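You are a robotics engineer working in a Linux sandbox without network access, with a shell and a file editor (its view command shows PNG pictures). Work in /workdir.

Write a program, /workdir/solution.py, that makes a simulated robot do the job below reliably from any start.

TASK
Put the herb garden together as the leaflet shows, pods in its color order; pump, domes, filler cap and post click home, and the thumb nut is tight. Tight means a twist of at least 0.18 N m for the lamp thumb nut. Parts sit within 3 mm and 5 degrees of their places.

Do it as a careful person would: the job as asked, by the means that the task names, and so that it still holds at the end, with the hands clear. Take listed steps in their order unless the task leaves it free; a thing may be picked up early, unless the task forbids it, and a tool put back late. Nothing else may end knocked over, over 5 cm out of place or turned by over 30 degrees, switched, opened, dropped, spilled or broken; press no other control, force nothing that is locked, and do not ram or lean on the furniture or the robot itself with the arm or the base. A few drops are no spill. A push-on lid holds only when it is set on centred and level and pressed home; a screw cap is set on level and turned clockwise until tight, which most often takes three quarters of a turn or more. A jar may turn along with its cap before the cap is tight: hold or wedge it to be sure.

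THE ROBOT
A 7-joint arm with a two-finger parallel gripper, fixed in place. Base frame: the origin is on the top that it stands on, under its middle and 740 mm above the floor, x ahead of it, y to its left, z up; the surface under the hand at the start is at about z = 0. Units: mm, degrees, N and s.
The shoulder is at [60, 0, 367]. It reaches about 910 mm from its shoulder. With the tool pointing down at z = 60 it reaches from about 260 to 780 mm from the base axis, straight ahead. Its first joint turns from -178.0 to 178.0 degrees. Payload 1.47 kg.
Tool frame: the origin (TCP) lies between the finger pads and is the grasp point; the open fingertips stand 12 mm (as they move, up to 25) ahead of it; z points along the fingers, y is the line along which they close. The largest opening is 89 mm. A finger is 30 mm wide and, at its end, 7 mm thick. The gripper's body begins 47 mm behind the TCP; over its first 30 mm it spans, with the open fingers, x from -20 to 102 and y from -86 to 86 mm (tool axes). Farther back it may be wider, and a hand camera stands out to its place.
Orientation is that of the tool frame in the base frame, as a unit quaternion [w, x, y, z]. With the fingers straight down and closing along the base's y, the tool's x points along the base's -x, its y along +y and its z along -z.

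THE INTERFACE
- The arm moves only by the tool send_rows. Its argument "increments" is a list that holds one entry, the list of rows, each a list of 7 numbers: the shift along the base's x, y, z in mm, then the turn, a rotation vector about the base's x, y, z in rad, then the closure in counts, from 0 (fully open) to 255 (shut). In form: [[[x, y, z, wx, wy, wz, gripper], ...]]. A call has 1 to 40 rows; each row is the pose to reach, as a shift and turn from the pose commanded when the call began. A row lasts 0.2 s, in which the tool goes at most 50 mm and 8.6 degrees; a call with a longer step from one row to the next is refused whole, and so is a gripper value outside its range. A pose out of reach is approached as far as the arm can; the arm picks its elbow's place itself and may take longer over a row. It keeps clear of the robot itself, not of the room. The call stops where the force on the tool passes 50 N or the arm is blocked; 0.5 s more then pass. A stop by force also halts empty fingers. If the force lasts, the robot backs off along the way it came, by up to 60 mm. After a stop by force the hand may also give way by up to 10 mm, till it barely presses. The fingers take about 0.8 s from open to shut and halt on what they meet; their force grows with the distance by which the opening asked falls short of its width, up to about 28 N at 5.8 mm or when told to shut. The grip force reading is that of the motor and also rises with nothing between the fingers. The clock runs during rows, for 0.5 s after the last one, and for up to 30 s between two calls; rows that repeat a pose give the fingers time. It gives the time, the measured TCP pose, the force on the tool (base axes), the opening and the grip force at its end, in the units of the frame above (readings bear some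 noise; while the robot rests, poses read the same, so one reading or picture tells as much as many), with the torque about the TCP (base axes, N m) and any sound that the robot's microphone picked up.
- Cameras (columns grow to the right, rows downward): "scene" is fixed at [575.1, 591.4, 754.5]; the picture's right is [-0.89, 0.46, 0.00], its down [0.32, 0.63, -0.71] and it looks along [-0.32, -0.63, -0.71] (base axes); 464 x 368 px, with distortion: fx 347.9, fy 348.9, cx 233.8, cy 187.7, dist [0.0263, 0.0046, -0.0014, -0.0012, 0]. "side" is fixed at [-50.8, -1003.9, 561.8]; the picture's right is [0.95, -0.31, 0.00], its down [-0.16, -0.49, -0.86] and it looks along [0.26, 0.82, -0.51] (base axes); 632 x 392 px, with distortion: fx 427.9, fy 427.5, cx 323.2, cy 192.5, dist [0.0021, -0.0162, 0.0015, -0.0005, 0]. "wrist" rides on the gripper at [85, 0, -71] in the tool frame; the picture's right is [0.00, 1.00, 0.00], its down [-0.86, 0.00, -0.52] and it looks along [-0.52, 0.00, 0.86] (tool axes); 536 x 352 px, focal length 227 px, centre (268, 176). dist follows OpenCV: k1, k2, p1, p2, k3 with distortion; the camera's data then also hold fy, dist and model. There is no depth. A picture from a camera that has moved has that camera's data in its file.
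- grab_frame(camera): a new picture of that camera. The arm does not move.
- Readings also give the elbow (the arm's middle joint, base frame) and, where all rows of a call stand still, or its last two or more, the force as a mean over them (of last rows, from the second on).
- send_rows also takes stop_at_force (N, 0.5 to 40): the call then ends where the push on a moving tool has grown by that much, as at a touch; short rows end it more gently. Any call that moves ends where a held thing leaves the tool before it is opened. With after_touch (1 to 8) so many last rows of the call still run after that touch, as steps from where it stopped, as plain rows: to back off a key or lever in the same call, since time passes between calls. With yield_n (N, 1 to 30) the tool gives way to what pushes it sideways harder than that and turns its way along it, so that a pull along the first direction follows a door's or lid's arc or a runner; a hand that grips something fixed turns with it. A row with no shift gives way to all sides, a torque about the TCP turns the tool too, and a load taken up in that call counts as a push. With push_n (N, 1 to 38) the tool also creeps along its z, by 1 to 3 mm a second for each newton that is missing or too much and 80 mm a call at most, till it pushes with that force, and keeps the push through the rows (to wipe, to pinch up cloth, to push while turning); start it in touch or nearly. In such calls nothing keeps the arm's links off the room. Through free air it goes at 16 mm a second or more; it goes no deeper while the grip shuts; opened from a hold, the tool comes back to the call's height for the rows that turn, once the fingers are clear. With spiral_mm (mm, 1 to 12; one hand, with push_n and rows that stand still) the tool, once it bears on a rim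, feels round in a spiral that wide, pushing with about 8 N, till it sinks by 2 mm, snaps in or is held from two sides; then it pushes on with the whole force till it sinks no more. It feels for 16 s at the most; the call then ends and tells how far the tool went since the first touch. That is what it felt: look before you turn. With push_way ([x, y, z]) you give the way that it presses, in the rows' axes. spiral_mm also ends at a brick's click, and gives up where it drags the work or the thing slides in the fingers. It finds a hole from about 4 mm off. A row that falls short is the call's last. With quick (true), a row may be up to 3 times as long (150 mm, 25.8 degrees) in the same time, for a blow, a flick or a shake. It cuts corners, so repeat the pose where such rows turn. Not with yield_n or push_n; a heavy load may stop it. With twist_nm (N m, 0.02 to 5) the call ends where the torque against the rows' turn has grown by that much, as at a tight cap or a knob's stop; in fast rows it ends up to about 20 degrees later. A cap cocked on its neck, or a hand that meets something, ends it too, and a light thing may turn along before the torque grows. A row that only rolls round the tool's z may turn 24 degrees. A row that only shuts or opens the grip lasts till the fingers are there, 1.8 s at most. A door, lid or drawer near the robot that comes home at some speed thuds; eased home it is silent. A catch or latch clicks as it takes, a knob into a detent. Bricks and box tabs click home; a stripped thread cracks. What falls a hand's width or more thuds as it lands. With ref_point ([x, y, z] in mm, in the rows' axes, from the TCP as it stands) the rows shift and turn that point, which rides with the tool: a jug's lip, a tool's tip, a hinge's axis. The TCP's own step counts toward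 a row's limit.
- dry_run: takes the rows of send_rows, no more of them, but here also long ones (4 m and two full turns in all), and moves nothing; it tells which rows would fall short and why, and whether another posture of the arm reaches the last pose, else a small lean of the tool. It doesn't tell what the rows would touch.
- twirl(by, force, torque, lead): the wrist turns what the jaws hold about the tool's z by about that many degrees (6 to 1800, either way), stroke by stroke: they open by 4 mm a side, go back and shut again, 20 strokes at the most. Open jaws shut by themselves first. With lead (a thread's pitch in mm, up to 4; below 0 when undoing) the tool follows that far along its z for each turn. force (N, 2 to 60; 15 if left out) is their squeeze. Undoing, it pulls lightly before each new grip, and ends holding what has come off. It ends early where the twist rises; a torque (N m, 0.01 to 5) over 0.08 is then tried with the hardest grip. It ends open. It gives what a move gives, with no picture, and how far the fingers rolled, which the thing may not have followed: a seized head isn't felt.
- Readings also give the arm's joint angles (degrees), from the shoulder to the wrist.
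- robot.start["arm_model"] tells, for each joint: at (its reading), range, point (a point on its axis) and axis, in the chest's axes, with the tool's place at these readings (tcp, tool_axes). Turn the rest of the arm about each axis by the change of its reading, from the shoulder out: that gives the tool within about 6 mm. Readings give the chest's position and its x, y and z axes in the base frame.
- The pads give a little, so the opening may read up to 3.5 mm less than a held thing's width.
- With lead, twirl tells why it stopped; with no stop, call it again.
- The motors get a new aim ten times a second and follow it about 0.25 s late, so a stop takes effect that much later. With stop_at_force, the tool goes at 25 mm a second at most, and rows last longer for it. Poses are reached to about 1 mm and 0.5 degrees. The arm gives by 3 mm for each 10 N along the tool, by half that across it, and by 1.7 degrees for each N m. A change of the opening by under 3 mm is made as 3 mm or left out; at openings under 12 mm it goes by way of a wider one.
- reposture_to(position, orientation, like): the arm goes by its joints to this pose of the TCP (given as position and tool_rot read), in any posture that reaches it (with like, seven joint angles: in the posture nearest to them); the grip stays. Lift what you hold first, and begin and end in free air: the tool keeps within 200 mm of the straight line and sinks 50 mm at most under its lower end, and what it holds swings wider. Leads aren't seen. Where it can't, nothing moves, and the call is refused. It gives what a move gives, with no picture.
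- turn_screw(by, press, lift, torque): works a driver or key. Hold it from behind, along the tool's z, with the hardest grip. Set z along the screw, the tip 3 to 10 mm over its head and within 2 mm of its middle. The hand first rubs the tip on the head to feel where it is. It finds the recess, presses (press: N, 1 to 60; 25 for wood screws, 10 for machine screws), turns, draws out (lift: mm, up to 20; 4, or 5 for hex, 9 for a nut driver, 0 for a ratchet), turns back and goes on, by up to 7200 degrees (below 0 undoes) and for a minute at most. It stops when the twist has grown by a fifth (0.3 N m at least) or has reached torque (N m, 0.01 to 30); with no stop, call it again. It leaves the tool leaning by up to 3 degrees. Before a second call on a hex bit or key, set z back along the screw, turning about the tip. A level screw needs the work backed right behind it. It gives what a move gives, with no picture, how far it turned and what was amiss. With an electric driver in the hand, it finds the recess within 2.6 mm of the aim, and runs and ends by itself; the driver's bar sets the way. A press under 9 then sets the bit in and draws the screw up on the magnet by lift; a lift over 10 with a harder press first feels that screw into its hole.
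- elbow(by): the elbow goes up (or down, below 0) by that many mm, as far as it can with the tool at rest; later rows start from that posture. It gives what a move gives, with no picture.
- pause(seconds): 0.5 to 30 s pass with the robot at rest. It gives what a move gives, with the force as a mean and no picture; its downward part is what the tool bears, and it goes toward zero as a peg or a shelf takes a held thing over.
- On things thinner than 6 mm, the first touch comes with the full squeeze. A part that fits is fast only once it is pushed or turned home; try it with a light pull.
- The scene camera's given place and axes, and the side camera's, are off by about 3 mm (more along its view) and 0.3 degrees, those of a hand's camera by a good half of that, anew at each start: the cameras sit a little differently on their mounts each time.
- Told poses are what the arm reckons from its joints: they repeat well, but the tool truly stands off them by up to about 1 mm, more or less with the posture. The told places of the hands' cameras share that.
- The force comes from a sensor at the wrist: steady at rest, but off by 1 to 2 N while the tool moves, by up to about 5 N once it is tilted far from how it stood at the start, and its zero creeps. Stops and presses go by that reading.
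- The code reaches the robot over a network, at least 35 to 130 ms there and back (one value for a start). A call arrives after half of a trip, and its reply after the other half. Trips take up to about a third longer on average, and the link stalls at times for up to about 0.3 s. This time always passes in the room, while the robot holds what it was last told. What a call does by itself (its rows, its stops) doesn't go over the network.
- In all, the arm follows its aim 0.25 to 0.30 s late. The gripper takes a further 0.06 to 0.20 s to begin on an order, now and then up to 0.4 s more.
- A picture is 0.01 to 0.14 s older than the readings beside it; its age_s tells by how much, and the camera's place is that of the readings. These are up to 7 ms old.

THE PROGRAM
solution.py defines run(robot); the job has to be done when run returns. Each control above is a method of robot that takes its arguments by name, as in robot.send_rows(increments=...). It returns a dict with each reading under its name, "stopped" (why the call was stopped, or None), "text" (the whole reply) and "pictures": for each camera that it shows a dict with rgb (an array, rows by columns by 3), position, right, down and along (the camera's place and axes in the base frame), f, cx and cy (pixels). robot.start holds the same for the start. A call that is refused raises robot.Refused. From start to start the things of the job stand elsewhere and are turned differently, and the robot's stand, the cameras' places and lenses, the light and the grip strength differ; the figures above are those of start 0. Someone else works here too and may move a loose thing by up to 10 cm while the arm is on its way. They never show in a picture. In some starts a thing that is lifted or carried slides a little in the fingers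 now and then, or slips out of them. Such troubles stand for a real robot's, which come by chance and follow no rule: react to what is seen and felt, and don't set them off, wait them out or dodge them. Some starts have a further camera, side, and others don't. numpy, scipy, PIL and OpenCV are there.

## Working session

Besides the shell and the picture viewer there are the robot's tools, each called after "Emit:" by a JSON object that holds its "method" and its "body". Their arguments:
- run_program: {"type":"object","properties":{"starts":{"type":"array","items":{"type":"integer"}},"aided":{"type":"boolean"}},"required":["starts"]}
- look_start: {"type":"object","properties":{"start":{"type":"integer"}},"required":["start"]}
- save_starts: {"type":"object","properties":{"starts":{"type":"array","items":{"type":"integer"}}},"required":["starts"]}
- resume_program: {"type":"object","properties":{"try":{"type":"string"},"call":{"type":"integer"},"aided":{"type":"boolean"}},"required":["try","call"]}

Start 0 reads:
time: 0.0
position: [277.2, -264.3, 285.8]
tool_rot: [0.0, 0.0, 1.0, 0.0]
force: [0.0, 0.0, 0.0]
torque: [0.0, 0.0, 0.0]
gripper_width: 88.8
finger_force: 0.0
joint angles: [-56.9, -22.3, 6.0, 145.8, 2.7, 56.4, 127.1]
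elbow: [30.2, 55.8, 658.0]
chest position: [-0.0, 0.0, 366.9]
chest axes: [[1.0, -0.0002, 0.0], [0.0002, 1.0, 0.0], [0.0, 0.0, 1.0]]
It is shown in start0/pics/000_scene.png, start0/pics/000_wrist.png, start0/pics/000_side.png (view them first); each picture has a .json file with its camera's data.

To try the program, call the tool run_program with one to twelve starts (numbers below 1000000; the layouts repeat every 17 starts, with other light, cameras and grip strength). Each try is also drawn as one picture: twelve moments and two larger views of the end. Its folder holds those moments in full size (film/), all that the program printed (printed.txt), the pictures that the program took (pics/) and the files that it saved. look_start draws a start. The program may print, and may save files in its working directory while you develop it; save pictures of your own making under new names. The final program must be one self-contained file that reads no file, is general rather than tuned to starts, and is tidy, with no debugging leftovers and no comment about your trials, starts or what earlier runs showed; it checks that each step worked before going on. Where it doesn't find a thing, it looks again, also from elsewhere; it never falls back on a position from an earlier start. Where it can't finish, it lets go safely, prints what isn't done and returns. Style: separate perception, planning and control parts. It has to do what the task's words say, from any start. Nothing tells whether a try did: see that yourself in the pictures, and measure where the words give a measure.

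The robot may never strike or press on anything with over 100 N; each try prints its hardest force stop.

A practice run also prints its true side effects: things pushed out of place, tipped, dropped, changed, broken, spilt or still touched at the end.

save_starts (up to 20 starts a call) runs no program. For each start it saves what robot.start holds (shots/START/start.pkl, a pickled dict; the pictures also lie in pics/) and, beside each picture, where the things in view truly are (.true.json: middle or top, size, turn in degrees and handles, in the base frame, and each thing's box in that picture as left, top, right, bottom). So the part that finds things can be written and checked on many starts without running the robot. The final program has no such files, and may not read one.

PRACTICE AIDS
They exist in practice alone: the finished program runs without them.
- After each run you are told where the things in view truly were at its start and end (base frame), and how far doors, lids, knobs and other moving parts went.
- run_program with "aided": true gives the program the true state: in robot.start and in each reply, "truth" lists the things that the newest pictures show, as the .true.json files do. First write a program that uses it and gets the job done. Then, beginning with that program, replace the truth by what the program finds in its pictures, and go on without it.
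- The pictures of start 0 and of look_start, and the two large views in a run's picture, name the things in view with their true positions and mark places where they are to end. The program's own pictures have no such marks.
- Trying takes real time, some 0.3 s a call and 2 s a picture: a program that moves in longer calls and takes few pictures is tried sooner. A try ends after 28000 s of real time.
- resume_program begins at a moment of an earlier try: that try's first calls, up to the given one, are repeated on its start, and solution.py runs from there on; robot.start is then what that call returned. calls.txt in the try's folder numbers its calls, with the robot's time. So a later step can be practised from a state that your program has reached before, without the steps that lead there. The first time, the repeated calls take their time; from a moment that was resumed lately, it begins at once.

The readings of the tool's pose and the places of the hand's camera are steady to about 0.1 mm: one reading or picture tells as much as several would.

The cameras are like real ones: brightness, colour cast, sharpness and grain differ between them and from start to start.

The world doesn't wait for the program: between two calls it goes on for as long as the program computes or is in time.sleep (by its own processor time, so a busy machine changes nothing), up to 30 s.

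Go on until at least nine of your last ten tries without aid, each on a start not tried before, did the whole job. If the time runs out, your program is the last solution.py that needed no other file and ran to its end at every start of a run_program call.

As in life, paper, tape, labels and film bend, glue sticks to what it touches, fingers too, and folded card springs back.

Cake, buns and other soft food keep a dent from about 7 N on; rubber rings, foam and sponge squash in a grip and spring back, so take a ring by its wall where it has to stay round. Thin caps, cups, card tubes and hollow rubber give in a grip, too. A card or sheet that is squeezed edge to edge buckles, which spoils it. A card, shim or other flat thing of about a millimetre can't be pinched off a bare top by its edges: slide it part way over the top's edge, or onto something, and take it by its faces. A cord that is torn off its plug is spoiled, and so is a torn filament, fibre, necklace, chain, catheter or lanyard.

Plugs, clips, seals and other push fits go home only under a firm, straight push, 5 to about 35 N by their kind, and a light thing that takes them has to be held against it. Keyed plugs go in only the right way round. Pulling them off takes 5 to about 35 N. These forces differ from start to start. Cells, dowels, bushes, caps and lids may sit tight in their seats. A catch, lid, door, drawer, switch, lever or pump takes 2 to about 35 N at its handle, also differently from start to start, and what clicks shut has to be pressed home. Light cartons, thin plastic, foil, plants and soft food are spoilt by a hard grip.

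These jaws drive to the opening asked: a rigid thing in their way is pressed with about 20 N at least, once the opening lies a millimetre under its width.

```bash
cd /workdir; ls -laR . | head -50; cat start0/pics/*.json; nproc; free -g; python3 -c "import cv2, scipy, numpy; print(cv2.__version__, scipy.__version__, numpy.__version__)"; pip list 2>/dev/null
```

```text
.:
total 16
drwxr-xr-x  4 agent agent 4096 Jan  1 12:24 .
drwxr-xr-x 22 root  root  4096 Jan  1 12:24 ..
drwxr-xr-x  2 agent agent 4096 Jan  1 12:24 pics
drwxr-xr-x  3 agent agent 4096 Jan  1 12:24 start0

./pics:
total 8
drwxr-xr-x 2 agent agent 4096 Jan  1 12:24 .
drwxr-xr-x 4 agent agent 4096 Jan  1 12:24 ..

./start0:
total 12
drwxr-xr-x 3 agent agent 4096 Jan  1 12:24 .
drwxr-xr-x 4 agent agent 4096 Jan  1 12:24 ..
drwxr-xr-x 2 agent agent 4096 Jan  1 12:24 pics

./start0/pics:
total 920
drwxr-xr-x 2 agent agent   4096 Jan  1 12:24 .
drwxr-xr-x 3 agent agent   4096 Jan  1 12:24 ..
-rw-r--r-- 1 agent agent    274 Jan  1  1970 000_scene.json
-rw-r--r-- 1 agent agent 298256 Jan  1  1970 000_scene.png
-rw-r--r-- 1 agent agent    276 Jan  1  1970 000_side.json
-rw-r--r-- 1 agent agent 360493 Jan  1  1970 000_side.png
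-rw-r--r-- 1 agent agent    194 Jan  1  1970 000_wrist.json
-rw-r--r-- 1 agent agent 255724 Jan  1  1970 000_wrist.png
{"position": [575.1, 591.4, 754.5], "right": [-0.8895, 0.4569, 0.0], "down": [0.3239, 0.6306, -0.7053], "along": [-0.3222, -0.6274, -0.7089], "f": 347.9, "cx": 233.8, "cy": 187.7, "fy": 348.9, "dist": [0.0263, 0.0046, -0.0014, -0.0012, 0], "model": "radial", "age_s": 0.095}{"position": [-50.8, -1003.9, 561.8], "right": [0.9521, -0.3058, 0.0], "down": [-0.1573, -0.4896, -0.8577], "along": [0.2623, 0.8166, -0.5142], "f": 427.9, "cx": 323.2, "cy": 192.5, "fy": 427.5, "dist": [0.0021, -0.0162, 0.0015, -0.0005, 0], "model": "radial", "age_s": 0.117}{"position": [191.7, -263.9, 357.3], "right": [-0.0027, 1.0, -0.0009], "down": [0.8562, 0.0027, 0.5167], "along": [0.5167, 0.0006, -0.8562], "f": 227.1, "cx": 268.0, "cy": 176.0, "age_s": 0.095}2
               total        used        free      shared  buff/cache   available
Mem:               3           0           3           0           0           3
Swap:              0           0           0
4.12.0 1.16.1 2.3.5
```

View /workdir/start0/pics/000_scene.png

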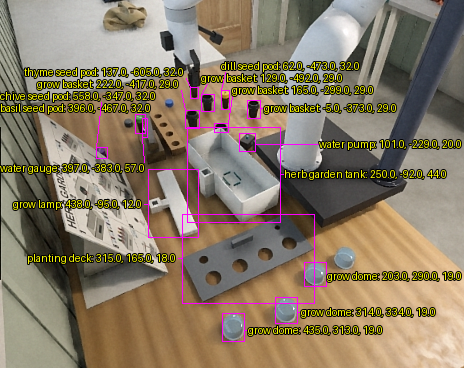

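View /workdir/start0/pics/000_wrist.png

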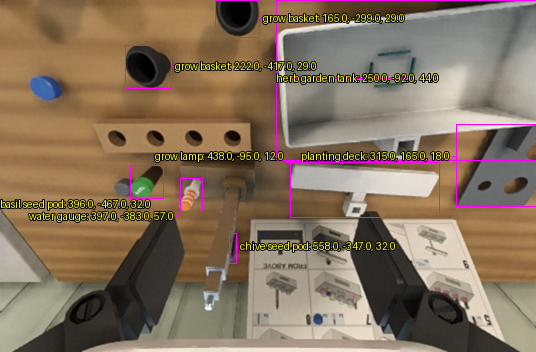

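View /workdir/start0/pics/000_side.png

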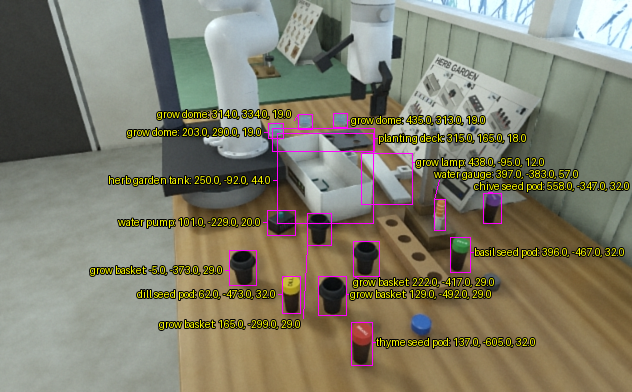

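Emit:
{"method": "save_starts", "body": {"starts": [0,1,2,3,4,5,6,7,8,9,10,11,12,13,14,15,16]}}

```text
shots/0: start.pkl, pics/000_scene.true.json, pics/000_wrist.true.json, pics/000_side.true.json
shots/1: start.pkl, pics/000_scene.true.json, pics/000_wrist.true.json, pics/000_side.true.json
shots/2: start.pkl, pics/000_scene.true.json, pics/000_wrist.true.json, pics/000_side.true.json
shots/3: start.pkl, pics/000_scene.true.json, pics/000_wrist.true.json, pics/000_side.true.json
shots/4: start.pkl, pics/000_scene.true.json, pics/000_wrist.true.json, pics/000_side.true.json
shots/5: start.pkl, pics/000_scene.true.json, pics/000_wrist.true.json, pics/000_side.true.json
shots/6: start.pkl, pics/000_scene.true.json, pics/000_wrist.true.json, pics/000_side.true.json
shots/7: start.pkl, pics/000_scene.true.json, pics/000_wrist.true.json, pics/000_side.true.json
shots/8: start.pkl, pics/000_scene.true.json, pics/000_wrist.true.json, pics/000_side.true.json
shots/9: start.pkl, pics/000_scene.true.json, pics/000_wrist.true.json, pics/000_side.true.json
shots/10: start.pkl, pics/000_scene.true.json, pics/000_wrist.true.json, pics/000_side.true.json
shots/11: start.pkl, pics/000_scene.true.json, pics/000_wrist.true.json, pics/000_side.true.json
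shots/12: start.pkl, pics/000_scene.true.json, pics/000_wrist.true.json, pics/000_side.true.json
shots/13: start.pkl, pics/000_scene.true.json, pics/000_wrist.true.json, pics/000_side.true.json
shots/14: start.pkl, pics/000_scene.true.json, pics/000_wrist.true.json, pics/000_side.true.json
shots/15: start.pkl, pics/000_scene.true.json, pics/000_wrist.true.json, pics/000_side.true.json
shots/16: start.pkl, pics/000_scene.true.json, pics/000_wrist.true.json, pics/000_side.true.json
```

```bash
cd /workdir; ls shots/0 shots/0/pics shots/1/pics; cat shots/0/pics/000_scene.true.json; echo; cat shots/0/pics/000_wrist.true.json; echo; cat shots/0/pics/000_side.true.json; python3 -c "
import pickle
d=pickle.load(open('shots/0/start.pkl','rb'))
for k,v in d.items():
    if k!='pictures': print(k,v)
    else:
        for c,p in v.items(): print(c,{a:(b if a!='rgb' else b.shape) for a,b in p.items()})
"
```

```text
shots/0:
pics
start.pkl

shots/0/pics:
000_scene.json
000_scene.png
000_scene.true.json
000_side.json
000_side.png
000_side.true.json
000_wrist.json
000_wrist.png
000_wrist.true.json

shots/1/pics:
000_scene.json
000_scene.png
000_scene.true.json
000_side.json
000_side.png
000_side.true.json
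000_wrist.json
000_wrist.png
000_wrist.true.json
{"time_s": 0.0, "things": [{"name": "herb garden tank", "centre": [250.0, -92.0, 44.0], "size": [310.0, 162.0, 88.0], "yaw": -84.0, "tilt": 0, "foot_top_z": [0.0, 88.0], "box": [187, 127, 280, 222]}, {"name": "planting deck", "centre": [315.0, 165.0, 18.0], "size": [310.0, 130.0, 35.0], "yaw": 0.0, "tilt": 0, "foot_top_z": [0.0, 35.0], "box": [182, 214, 314, 303]}, {"name": "grow basket", "centre": [-5.0, -373.0, 29.0], "size": [49.0, 49.0, 57.0], "yaw": -31.0, "tilt": 0, "foot_top_z": [0.0, 57.0], "box": [247, 100, 260, 118]}, {"name": "basil seed pod", "centre": [396.0, -467.0, 32.0], "size": [30.0, 30.0, 64.0], "yaw": 131.0, "tilt": 0, "foot_top_z": [0.0, 64.0], "box": [135, 114, 145, 133]}, {"name": "grow basket", "centre": [165.0, -299.0, 29.0], "size": [49.0, 49.0, 57.0], "yaw": -177.0, "tilt": 0, "foot_top_z": [0.0, 57.0], "box": [214, 123, 228, 132]}, {"name": "chive seed pod", "centre": [558.0, -347.0, 32.0], "size": [30.0, 30.0, 64.0], "yaw": -111.0, "tilt": 0, "foot_top_z": [0.0, 64.0], "box": [96, 147, 107, 158]}, {"name": "grow basket", "centre": [129.0, -492.0, 29.0], "size": [49.0, 49.0, 57.0], "yaw": -76.0, "tilt": 0, "foot_top_z": [0.0, 57.0], "box": [201, 94, 214, 111]}, {"name": "dill seed pod", "centre": [62.0, -473.0, 32.0], "size": [30.0, 30.0, 64.0], "yaw": 69.0, "tilt": 0, "foot_top_z": [0.0, 64.0], "box": [221, 90, 229, 109]}, {"name": "grow basket", "centre": [222.0, -417.0, 29.0], "size": [49.0, 49.0, 57.0], "yaw": 53.0, "tilt": 0, "foot_top_z": [0.0, 57.0], "box": [185, 110, 199, 128]}, {"name": "thyme seed pod", "centre": [137.0, -605.0, 32.0], "size": [30.0, 30.0, 64.0], "yaw": 112.0, "tilt": 0, "foot_top_z": [0.0, 64.0], "box": [190, 87, 198, 98]}, {"name": "water gauge", "centre": [397.0, -383.0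, 57.0], "size": [22.0, 22.0, 98.0], "yaw": -94.0, "tilt": 0, "foot_top_z": [8.0, 106.0], "box": [142, 118, 147, 137]}, {"name": "grow lamp", "centre": [438.0, -95.0, 12.0], "size": [260.0, 99.0, 24.0], "yaw": -95.0, "tilt": 0, "foot_top_z": [0.0, 24.0], "box": [148, 169, 198, 237]}, {"name": "water pump", "centre": [101.0, -229.0, 20.0], "size": [52.0, 36.0, 40.0], "yaw": -152.0, "tilt": 0, "foot_top_z": [0.0, 40.0], "box": [239, 133, 255, 151]}, {"name": "grow dome", "centre": [203.0, 290.0, 19.0], "size": [47.0, 47.0, 38.0], "yaw": -69.0, "tilt": 0, "foot_top_z": [0.0, 38.0], "box": [304, 262, 326, 286]}, {"name": "grow dome", "centre": [314.0, 334.0, 19.0], "size": [47.0, 47.0, 38.0], "yaw": -168.0, "tilt": 0, "foot_top_z": [0.0, 38.0], "box": [275, 297, 297, 323]}, {"name": "grow dome", "centre": [435.0, 313.0, 19.0], "size": [47.0, 47.0, 38.0], "yaw": 102.0, "tilt": 0, "foot_top_z": [0.0, 38.0], "box": [222, 313, 244, 341]}]}
{"time_s": 0.0, "things": [{"name": "herb garden tank", "centre": [250.0, -92.0, 44.0], "size": [310.0, 162.0, 88.0], "yaw": -84.0, "tilt": 0, "foot_top_z": [0.0, 88.0], "box": [276, 0, 536, 160]}, {"name": "planting deck", "centre": [315.0, 165.0, 18.0], "size": [310.0, 130.0, 35.0], "yaw": 0.0, "tilt": 0, "foot_top_z": [0.0, 35.0], "box": [456, 124, 536, 206]}, {"name": "grow basket", "centre": [-5.0, -373.0, 29.0], "size": [49.0, 49.0, 57.0], "yaw": -31.0, "tilt": 0, "foot_top_z": [0.0, 57.0]}, {"name": "basil seed pod", "centre": [396.0, -467.0, 32.0], "size": [30.0, 30.0, 64.0], "yaw": 131.0, "tilt": 0, "foot_top_z": [0.0, 64.0], "box": [130, 165, 163, 198]}, {"name": "grow basket", "centre": [165.0, -299.0, 29.0], "size": [49.0, 49.0, 57.0], "yaw": -177.0, "tilt": 0, "foot_top_z": [0.0, 57.0], "box": [215, 0, 259, 37]}, {"name": "chive seed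 pod", "centre": [558.0, -347.0, 32.0], "size": [30.0, 30.0, 64.0], "yaw": -111.0, "tilt": 0, "foot_top_z": [0.0, 64.0], "box": [229, 233, 236, 263]}, {"name": "grow basket", "centre": [129.0, -492.0, 29.0], "size": [49.0, 49.0, 57.0], "yaw": -76.0, "tilt": 0, "foot_top_z": [0.0, 57.0]}, {"name": "dill seed pod", "centre": [62.0, -473.0, 32.0], "size": [30.0, 30.0, 64.0], "yaw": 69.0, "tilt": 0, "foot_top_z": [0.0, 64.0]}, {"name": "grow basket", "centre": [222.0, -417.0, 29.0], "size": [49.0, 49.0, 57.0], "yaw": 53.0, "tilt": 0, "foot_top_z": [0.0, 57.0], "box": [125, 45, 171, 88]}, {"name": "thyme seed pod", "centre": [137.0, -605.0, 32.0], "size": [30.0, 30.0, 64.0], "yaw": 112.0, "tilt": 0, "foot_top_z": [0.0, 64.0]}, {"name": "water gauge", "centre": [397.0, -383.0, 57.0], "size": [22.0, 22.0, 98.0], "yaw": -94.0, "tilt": 0, "foot_top_z": [8.0, 106.0], "box": [180, 178, 202, 211]}, {"name": "grow lamp", "centre": [438.0, -95.0, 12.0], "size": [260.0, 99.0, 24.0], "yaw": -95.0, "tilt": 0, "foot_top_z": [0.0, 24.0], "box": [290, 162, 439, 217]}, {"name": "water pump", "centre": [101.0, -229.0, 20.0], "size": [52.0, 36.0, 40.0], "yaw": -152.0, "tilt": 0, "foot_top_z": [0.0, 40.0]}, {"name": "grow dome", "centre": [203.0, 290.0, 19.0], "size": [47.0, 47.0, 38.0], "yaw": -69.0, "tilt": 0, "foot_top_z": [0.0, 38.0]}, {"name": "grow dome", "centre": [314.0, 334.0, 19.0], "size": [47.0, 47.0, 38.0], "yaw": -168.0, "tilt": 0, "foot_top_z": [0.0, 38.0]}, {"name": "grow dome", "centre": [435.0, 313.0, 19.0], "size": [47.0, 47.0, 38.0], "yaw": 102.0, "tilt": 0, "foot_top_z": [0.0, 38.0]}]}
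{"time_s": 0.0, "things": [{"name": "herb garden tank", "centre": [250.0, -92.0, 44.0], "size": [310.0, 162.0, 88.0], "yaw": -84.0, "tilt": 0, "foot_top_z": [0.0, 88.0], "box": [277, 133, 373, 223]}, {"name": "planting deck", "centre": [315.0, 165.0, 18.0], "size": [310.0, 130.0, 35.0], "yaw": 0.0, "tilt": 0, "foot_top_z": [0.0, 35.0], "box": [272, 128, 374, 151]}, {"name": "grow basket", "centre": [-5.0, -373.0, 29.0], "size": [49.0, 49.0, 57.0], "yaw": -31.0, "tilt": 0, "foot_top_z": [0.0, 57.0], "box": [229, 250, 256, 285]}, {"name": "basil seed pod", "centre": [396.0, -467.0, 32.0], "size": [30.0, 30.0, 64.0], "yaw": 131.0, "tilt": 0, "foot_top_z": [0.0, 64.0], "box": [450, 237, 470, 272]}, {"name": "grow basket", "centre": [165.0, -299.0, 29.0], "size": [49.0, 49.0, 57.0], "yaw": -177.0, "tilt": 0, "foot_top_z": [0.0, 57.0], "box": [307, 213, 331, 245]}, {"name": "chive seed pod", "centre": [558.0, -347.0, 32.0], "size": [30.0, 30.0, 64.0], "yaw": -111.0, "tilt": 0, "foot_top_z": [0.0, 64.0], "box": [483, 193, 501, 223]}, {"name": "grow basket", "centre": [129.0, -492.0, 29.0], "size": [49.0, 49.0, 57.0], "yaw": -76.0, "tilt": 0, "foot_top_z": [0.0, 57.0], "box": [318, 276, 346, 315]}, {"name": "dill seed pod", "centre": [62.0, -473.0, 32.0], "size": [30.0, 30.0, 64.0], "yaw": 69.0, "tilt": 0, "foot_top_z": [0.0, 64.0], "box": [282, 276, 300, 313]}, {"name": "grow basket", "centre": [222.0, -417.0, 29.0], "size": [49.0, 49.0, 57.0], "yaw": 53.0, "tilt": 0, "foot_top_z": [0.0, 57.0], "box": [353, 241, 379, 276]}, {"name": "thyme seed pod", "centre": [137.0, -605.0, 32.0], "size": [30.0, 30.0, 64.0], "yaw": 112.0, "tilt": 0, "foot_top_z": [0.0, 64.0], "box": [351, 322, 372, 365]}, {"name": "water gauge", "centre": [397.0, -383.0, 57.0], "size": [22.0, 22.0, 98.0], "yaw":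 -94.0, "tilt": 0, "foot_top_z": [8.0, 106.0], "box": [434, 199, 445, 230]}, {"name": "grow lamp", "centre": [438.0, -95.0, 12.0], "size": [260.0, 99.0, 24.0], "yaw": -95.0, "tilt": 0, "foot_top_z": [0.0, 24.0], "box": [361, 153, 412, 204]}, {"name": "water pump", "centre": [101.0, -229.0, 20.0], "size": [52.0, 36.0, 40.0], "yaw": -152.0, "tilt": 0, "foot_top_z": [0.0, 40.0], "box": [267, 210, 295, 235]}, {"name": "grow dome", "centre": [203.0, 290.0, 19.0], "size": [47.0, 47.0, 38.0], "yaw": -69.0, "tilt": 0, "foot_top_z": [0.0, 38.0], "box": [268, 123, 283, 138]}, {"name": "grow dome", "centre": [314.0, 334.0, 19.0], "size": [47.0, 47.0, 38.0], "yaw": -168.0, "tilt": 0, "foot_top_z": [0.0, 38.0], "box": [298, 114, 312, 129]}, {"name": "grow dome", "centre": [435.0, 313.0, 19.0], "size": [47.0, 47.0, 38.0], "yaw": 102.0, "tilt": 0, "foot_top_z": [0.0, 38.0], "box": [333, 113, 347, 127]}]}stopped None
text time: 0.0
position: [277.2, -264.3, 285.8]
tool_rot: [0.0, 0.0, 1.0, 0.0]
force: [0.0, 0.0, 0.0]
torque: [0.0, 0.0, 0.0]
gripper_width: 88.8
finger_force: 0.0
joint angles: [-56.9, -22.3, 6.0, 145.8, 2.7, 56.4, 127.1]
elbow: [30.2, 55.8, 658.0]
chest position: [-0.0, 0.0, 366.9]
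chest axes: [[1.0, -0.0002, 0.0], [0.0002, 1.0, 0.0], [0.0, 0.0, 1.0]]
time 0.0
position [277.2, -264.3, 285.8]
tool_rot [0.0, 0.0, 1.0, 0.0]
force [0.0, 0.0, 0.0]
torque [0.0, 0.0, 0.0]
gripper_width 88.8
finger_force 0.0
joint angles [-56.9, -22.3, 6.0, 145.8, 2.7, 56.4, 127.1]
elbow [30.2, 55.8, 658.0]
chest position [-0.0, 0.0, 366.9]
chest axes [[1.0, -0.0002, 0.0], [0.0002, 1.0, 0.0], [0.0, 0.0, 1.0]]
scene {'position': array([575.1, 591.4, 754.5]), 'right': array([-0.8895,  0.4569,  0.    ]), 'down': array([ 0.3239,  0.6306, -0.7053]), 'along': array([-0.3222, -0.6274, -0.7089]), 'f': 347.9, 'cx': 233.8, 'cy': 187.7, 'fy': 348.9, 'dist': array([ 0.0263,  0.0046, -0.0014, -0.0012,  0.    ]), 'model': 'radial', 'age_s': 0.095, 'rgb': (368, 464, 3)}
wrist {'position': array([ 191.7, -263.9,  357.3]), 'right': array([-2.7e-03,  1.0e+00, -9.0e-04]), 'down': array([0.8562, 0.0027, 0.5167]), 'along': array([ 5.167e-01,  6.000e-04, -8.562e-01]), 'f': 227.1, 'cx': 268.0, 'cy': 176.0, 'age_s': 0.095, 'rgb': (352, 536, 3)}
side {'position': array([  -50.8, -1003.9,   561.8]), 'right': array([ 0.9521, -0.3058,  0.    ]), 'down': array([-0.1573, -0.4896, -0.8577]), 'along': array([ 0.2623,  0.8166, -0.5142]), 'f': 427.9, 'cx': 323.2, 'cy': 192.5, 'fy': 427.5, 'dist': array([ 0.0021, -0.0162,  0.0015, -0.0005,  0.    ]), 'model': 'radial', 'age_s': 0.117, 'rgb': (392, 632, 3)}
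arm_model {'at': [-56.94, -22.28, 6.05, 145.83, 2.74, 56.39, 127.09], 'range': [[-175.0, 175.0], [-116.0, 118.0], [-175.0, 175.0], [-3.0, 181.0], [-175.0, 175.0], [-95.0, 178.0], [-175.0, 175.0]], 'point': [[60.0, 0.0, 0.0], [60.0, 0.0, 0.0], [-0.6, 93.1, 271.2], [30.4, 55.6, 291.0], [231.4, -203.7, 165.7], [231.4, -203.7, 165.7], [277.3, -264.2, 68.7]], 'axis': [[0.0, 0.0, 1.0], [0.8381, 0.5456, 0.0], [-0.2068, 0.3177, 0.9254], [0.7802, 0.6242, -0.0399], [0.5026, -0.6637, -0.5539], [0.7971, 0.6038, -0.0001], [-0.0004, 0.0003, -1.0]], 'slides': [False, False, False, False, False, False, False], 'tcp': [277.2, -264.2, -81.1], 'tool_axes': [[-1.0, -0.0009, 0.0004], [-0.0009, 1.0, 0.0003], [-0.0004, 0.0003, -1.0]]}
```

```bash
cd /workdir; mkdir -p v; cat > up.py <<'E'
import sys,cv2
# up.py in out scale [x0 y0 x1 y1]
im=cv2.imread(sys.argv[1]); s=float(sys.argv[3])
if len(sys.argv)>4:
    x0,y0,x1,y1=map(int,sys.argv[4:8]); im=im[y0:y1,x0:x1]
cv2.imwrite(sys.argv[2],cv2.resize(im,None,fx=s,fy=s,interpolation=cv2.INTER_CUBIC))
E
python3 up.py shots/0/pics/000_scene.png v/a.png 3; python3 up.py shots/0/pics/000_wrist.png v/b.png 2.7; python3 up.py shots/0/pics/000_side.png v/c.png 4 200 20 560 392
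```

```text
(no output)
```

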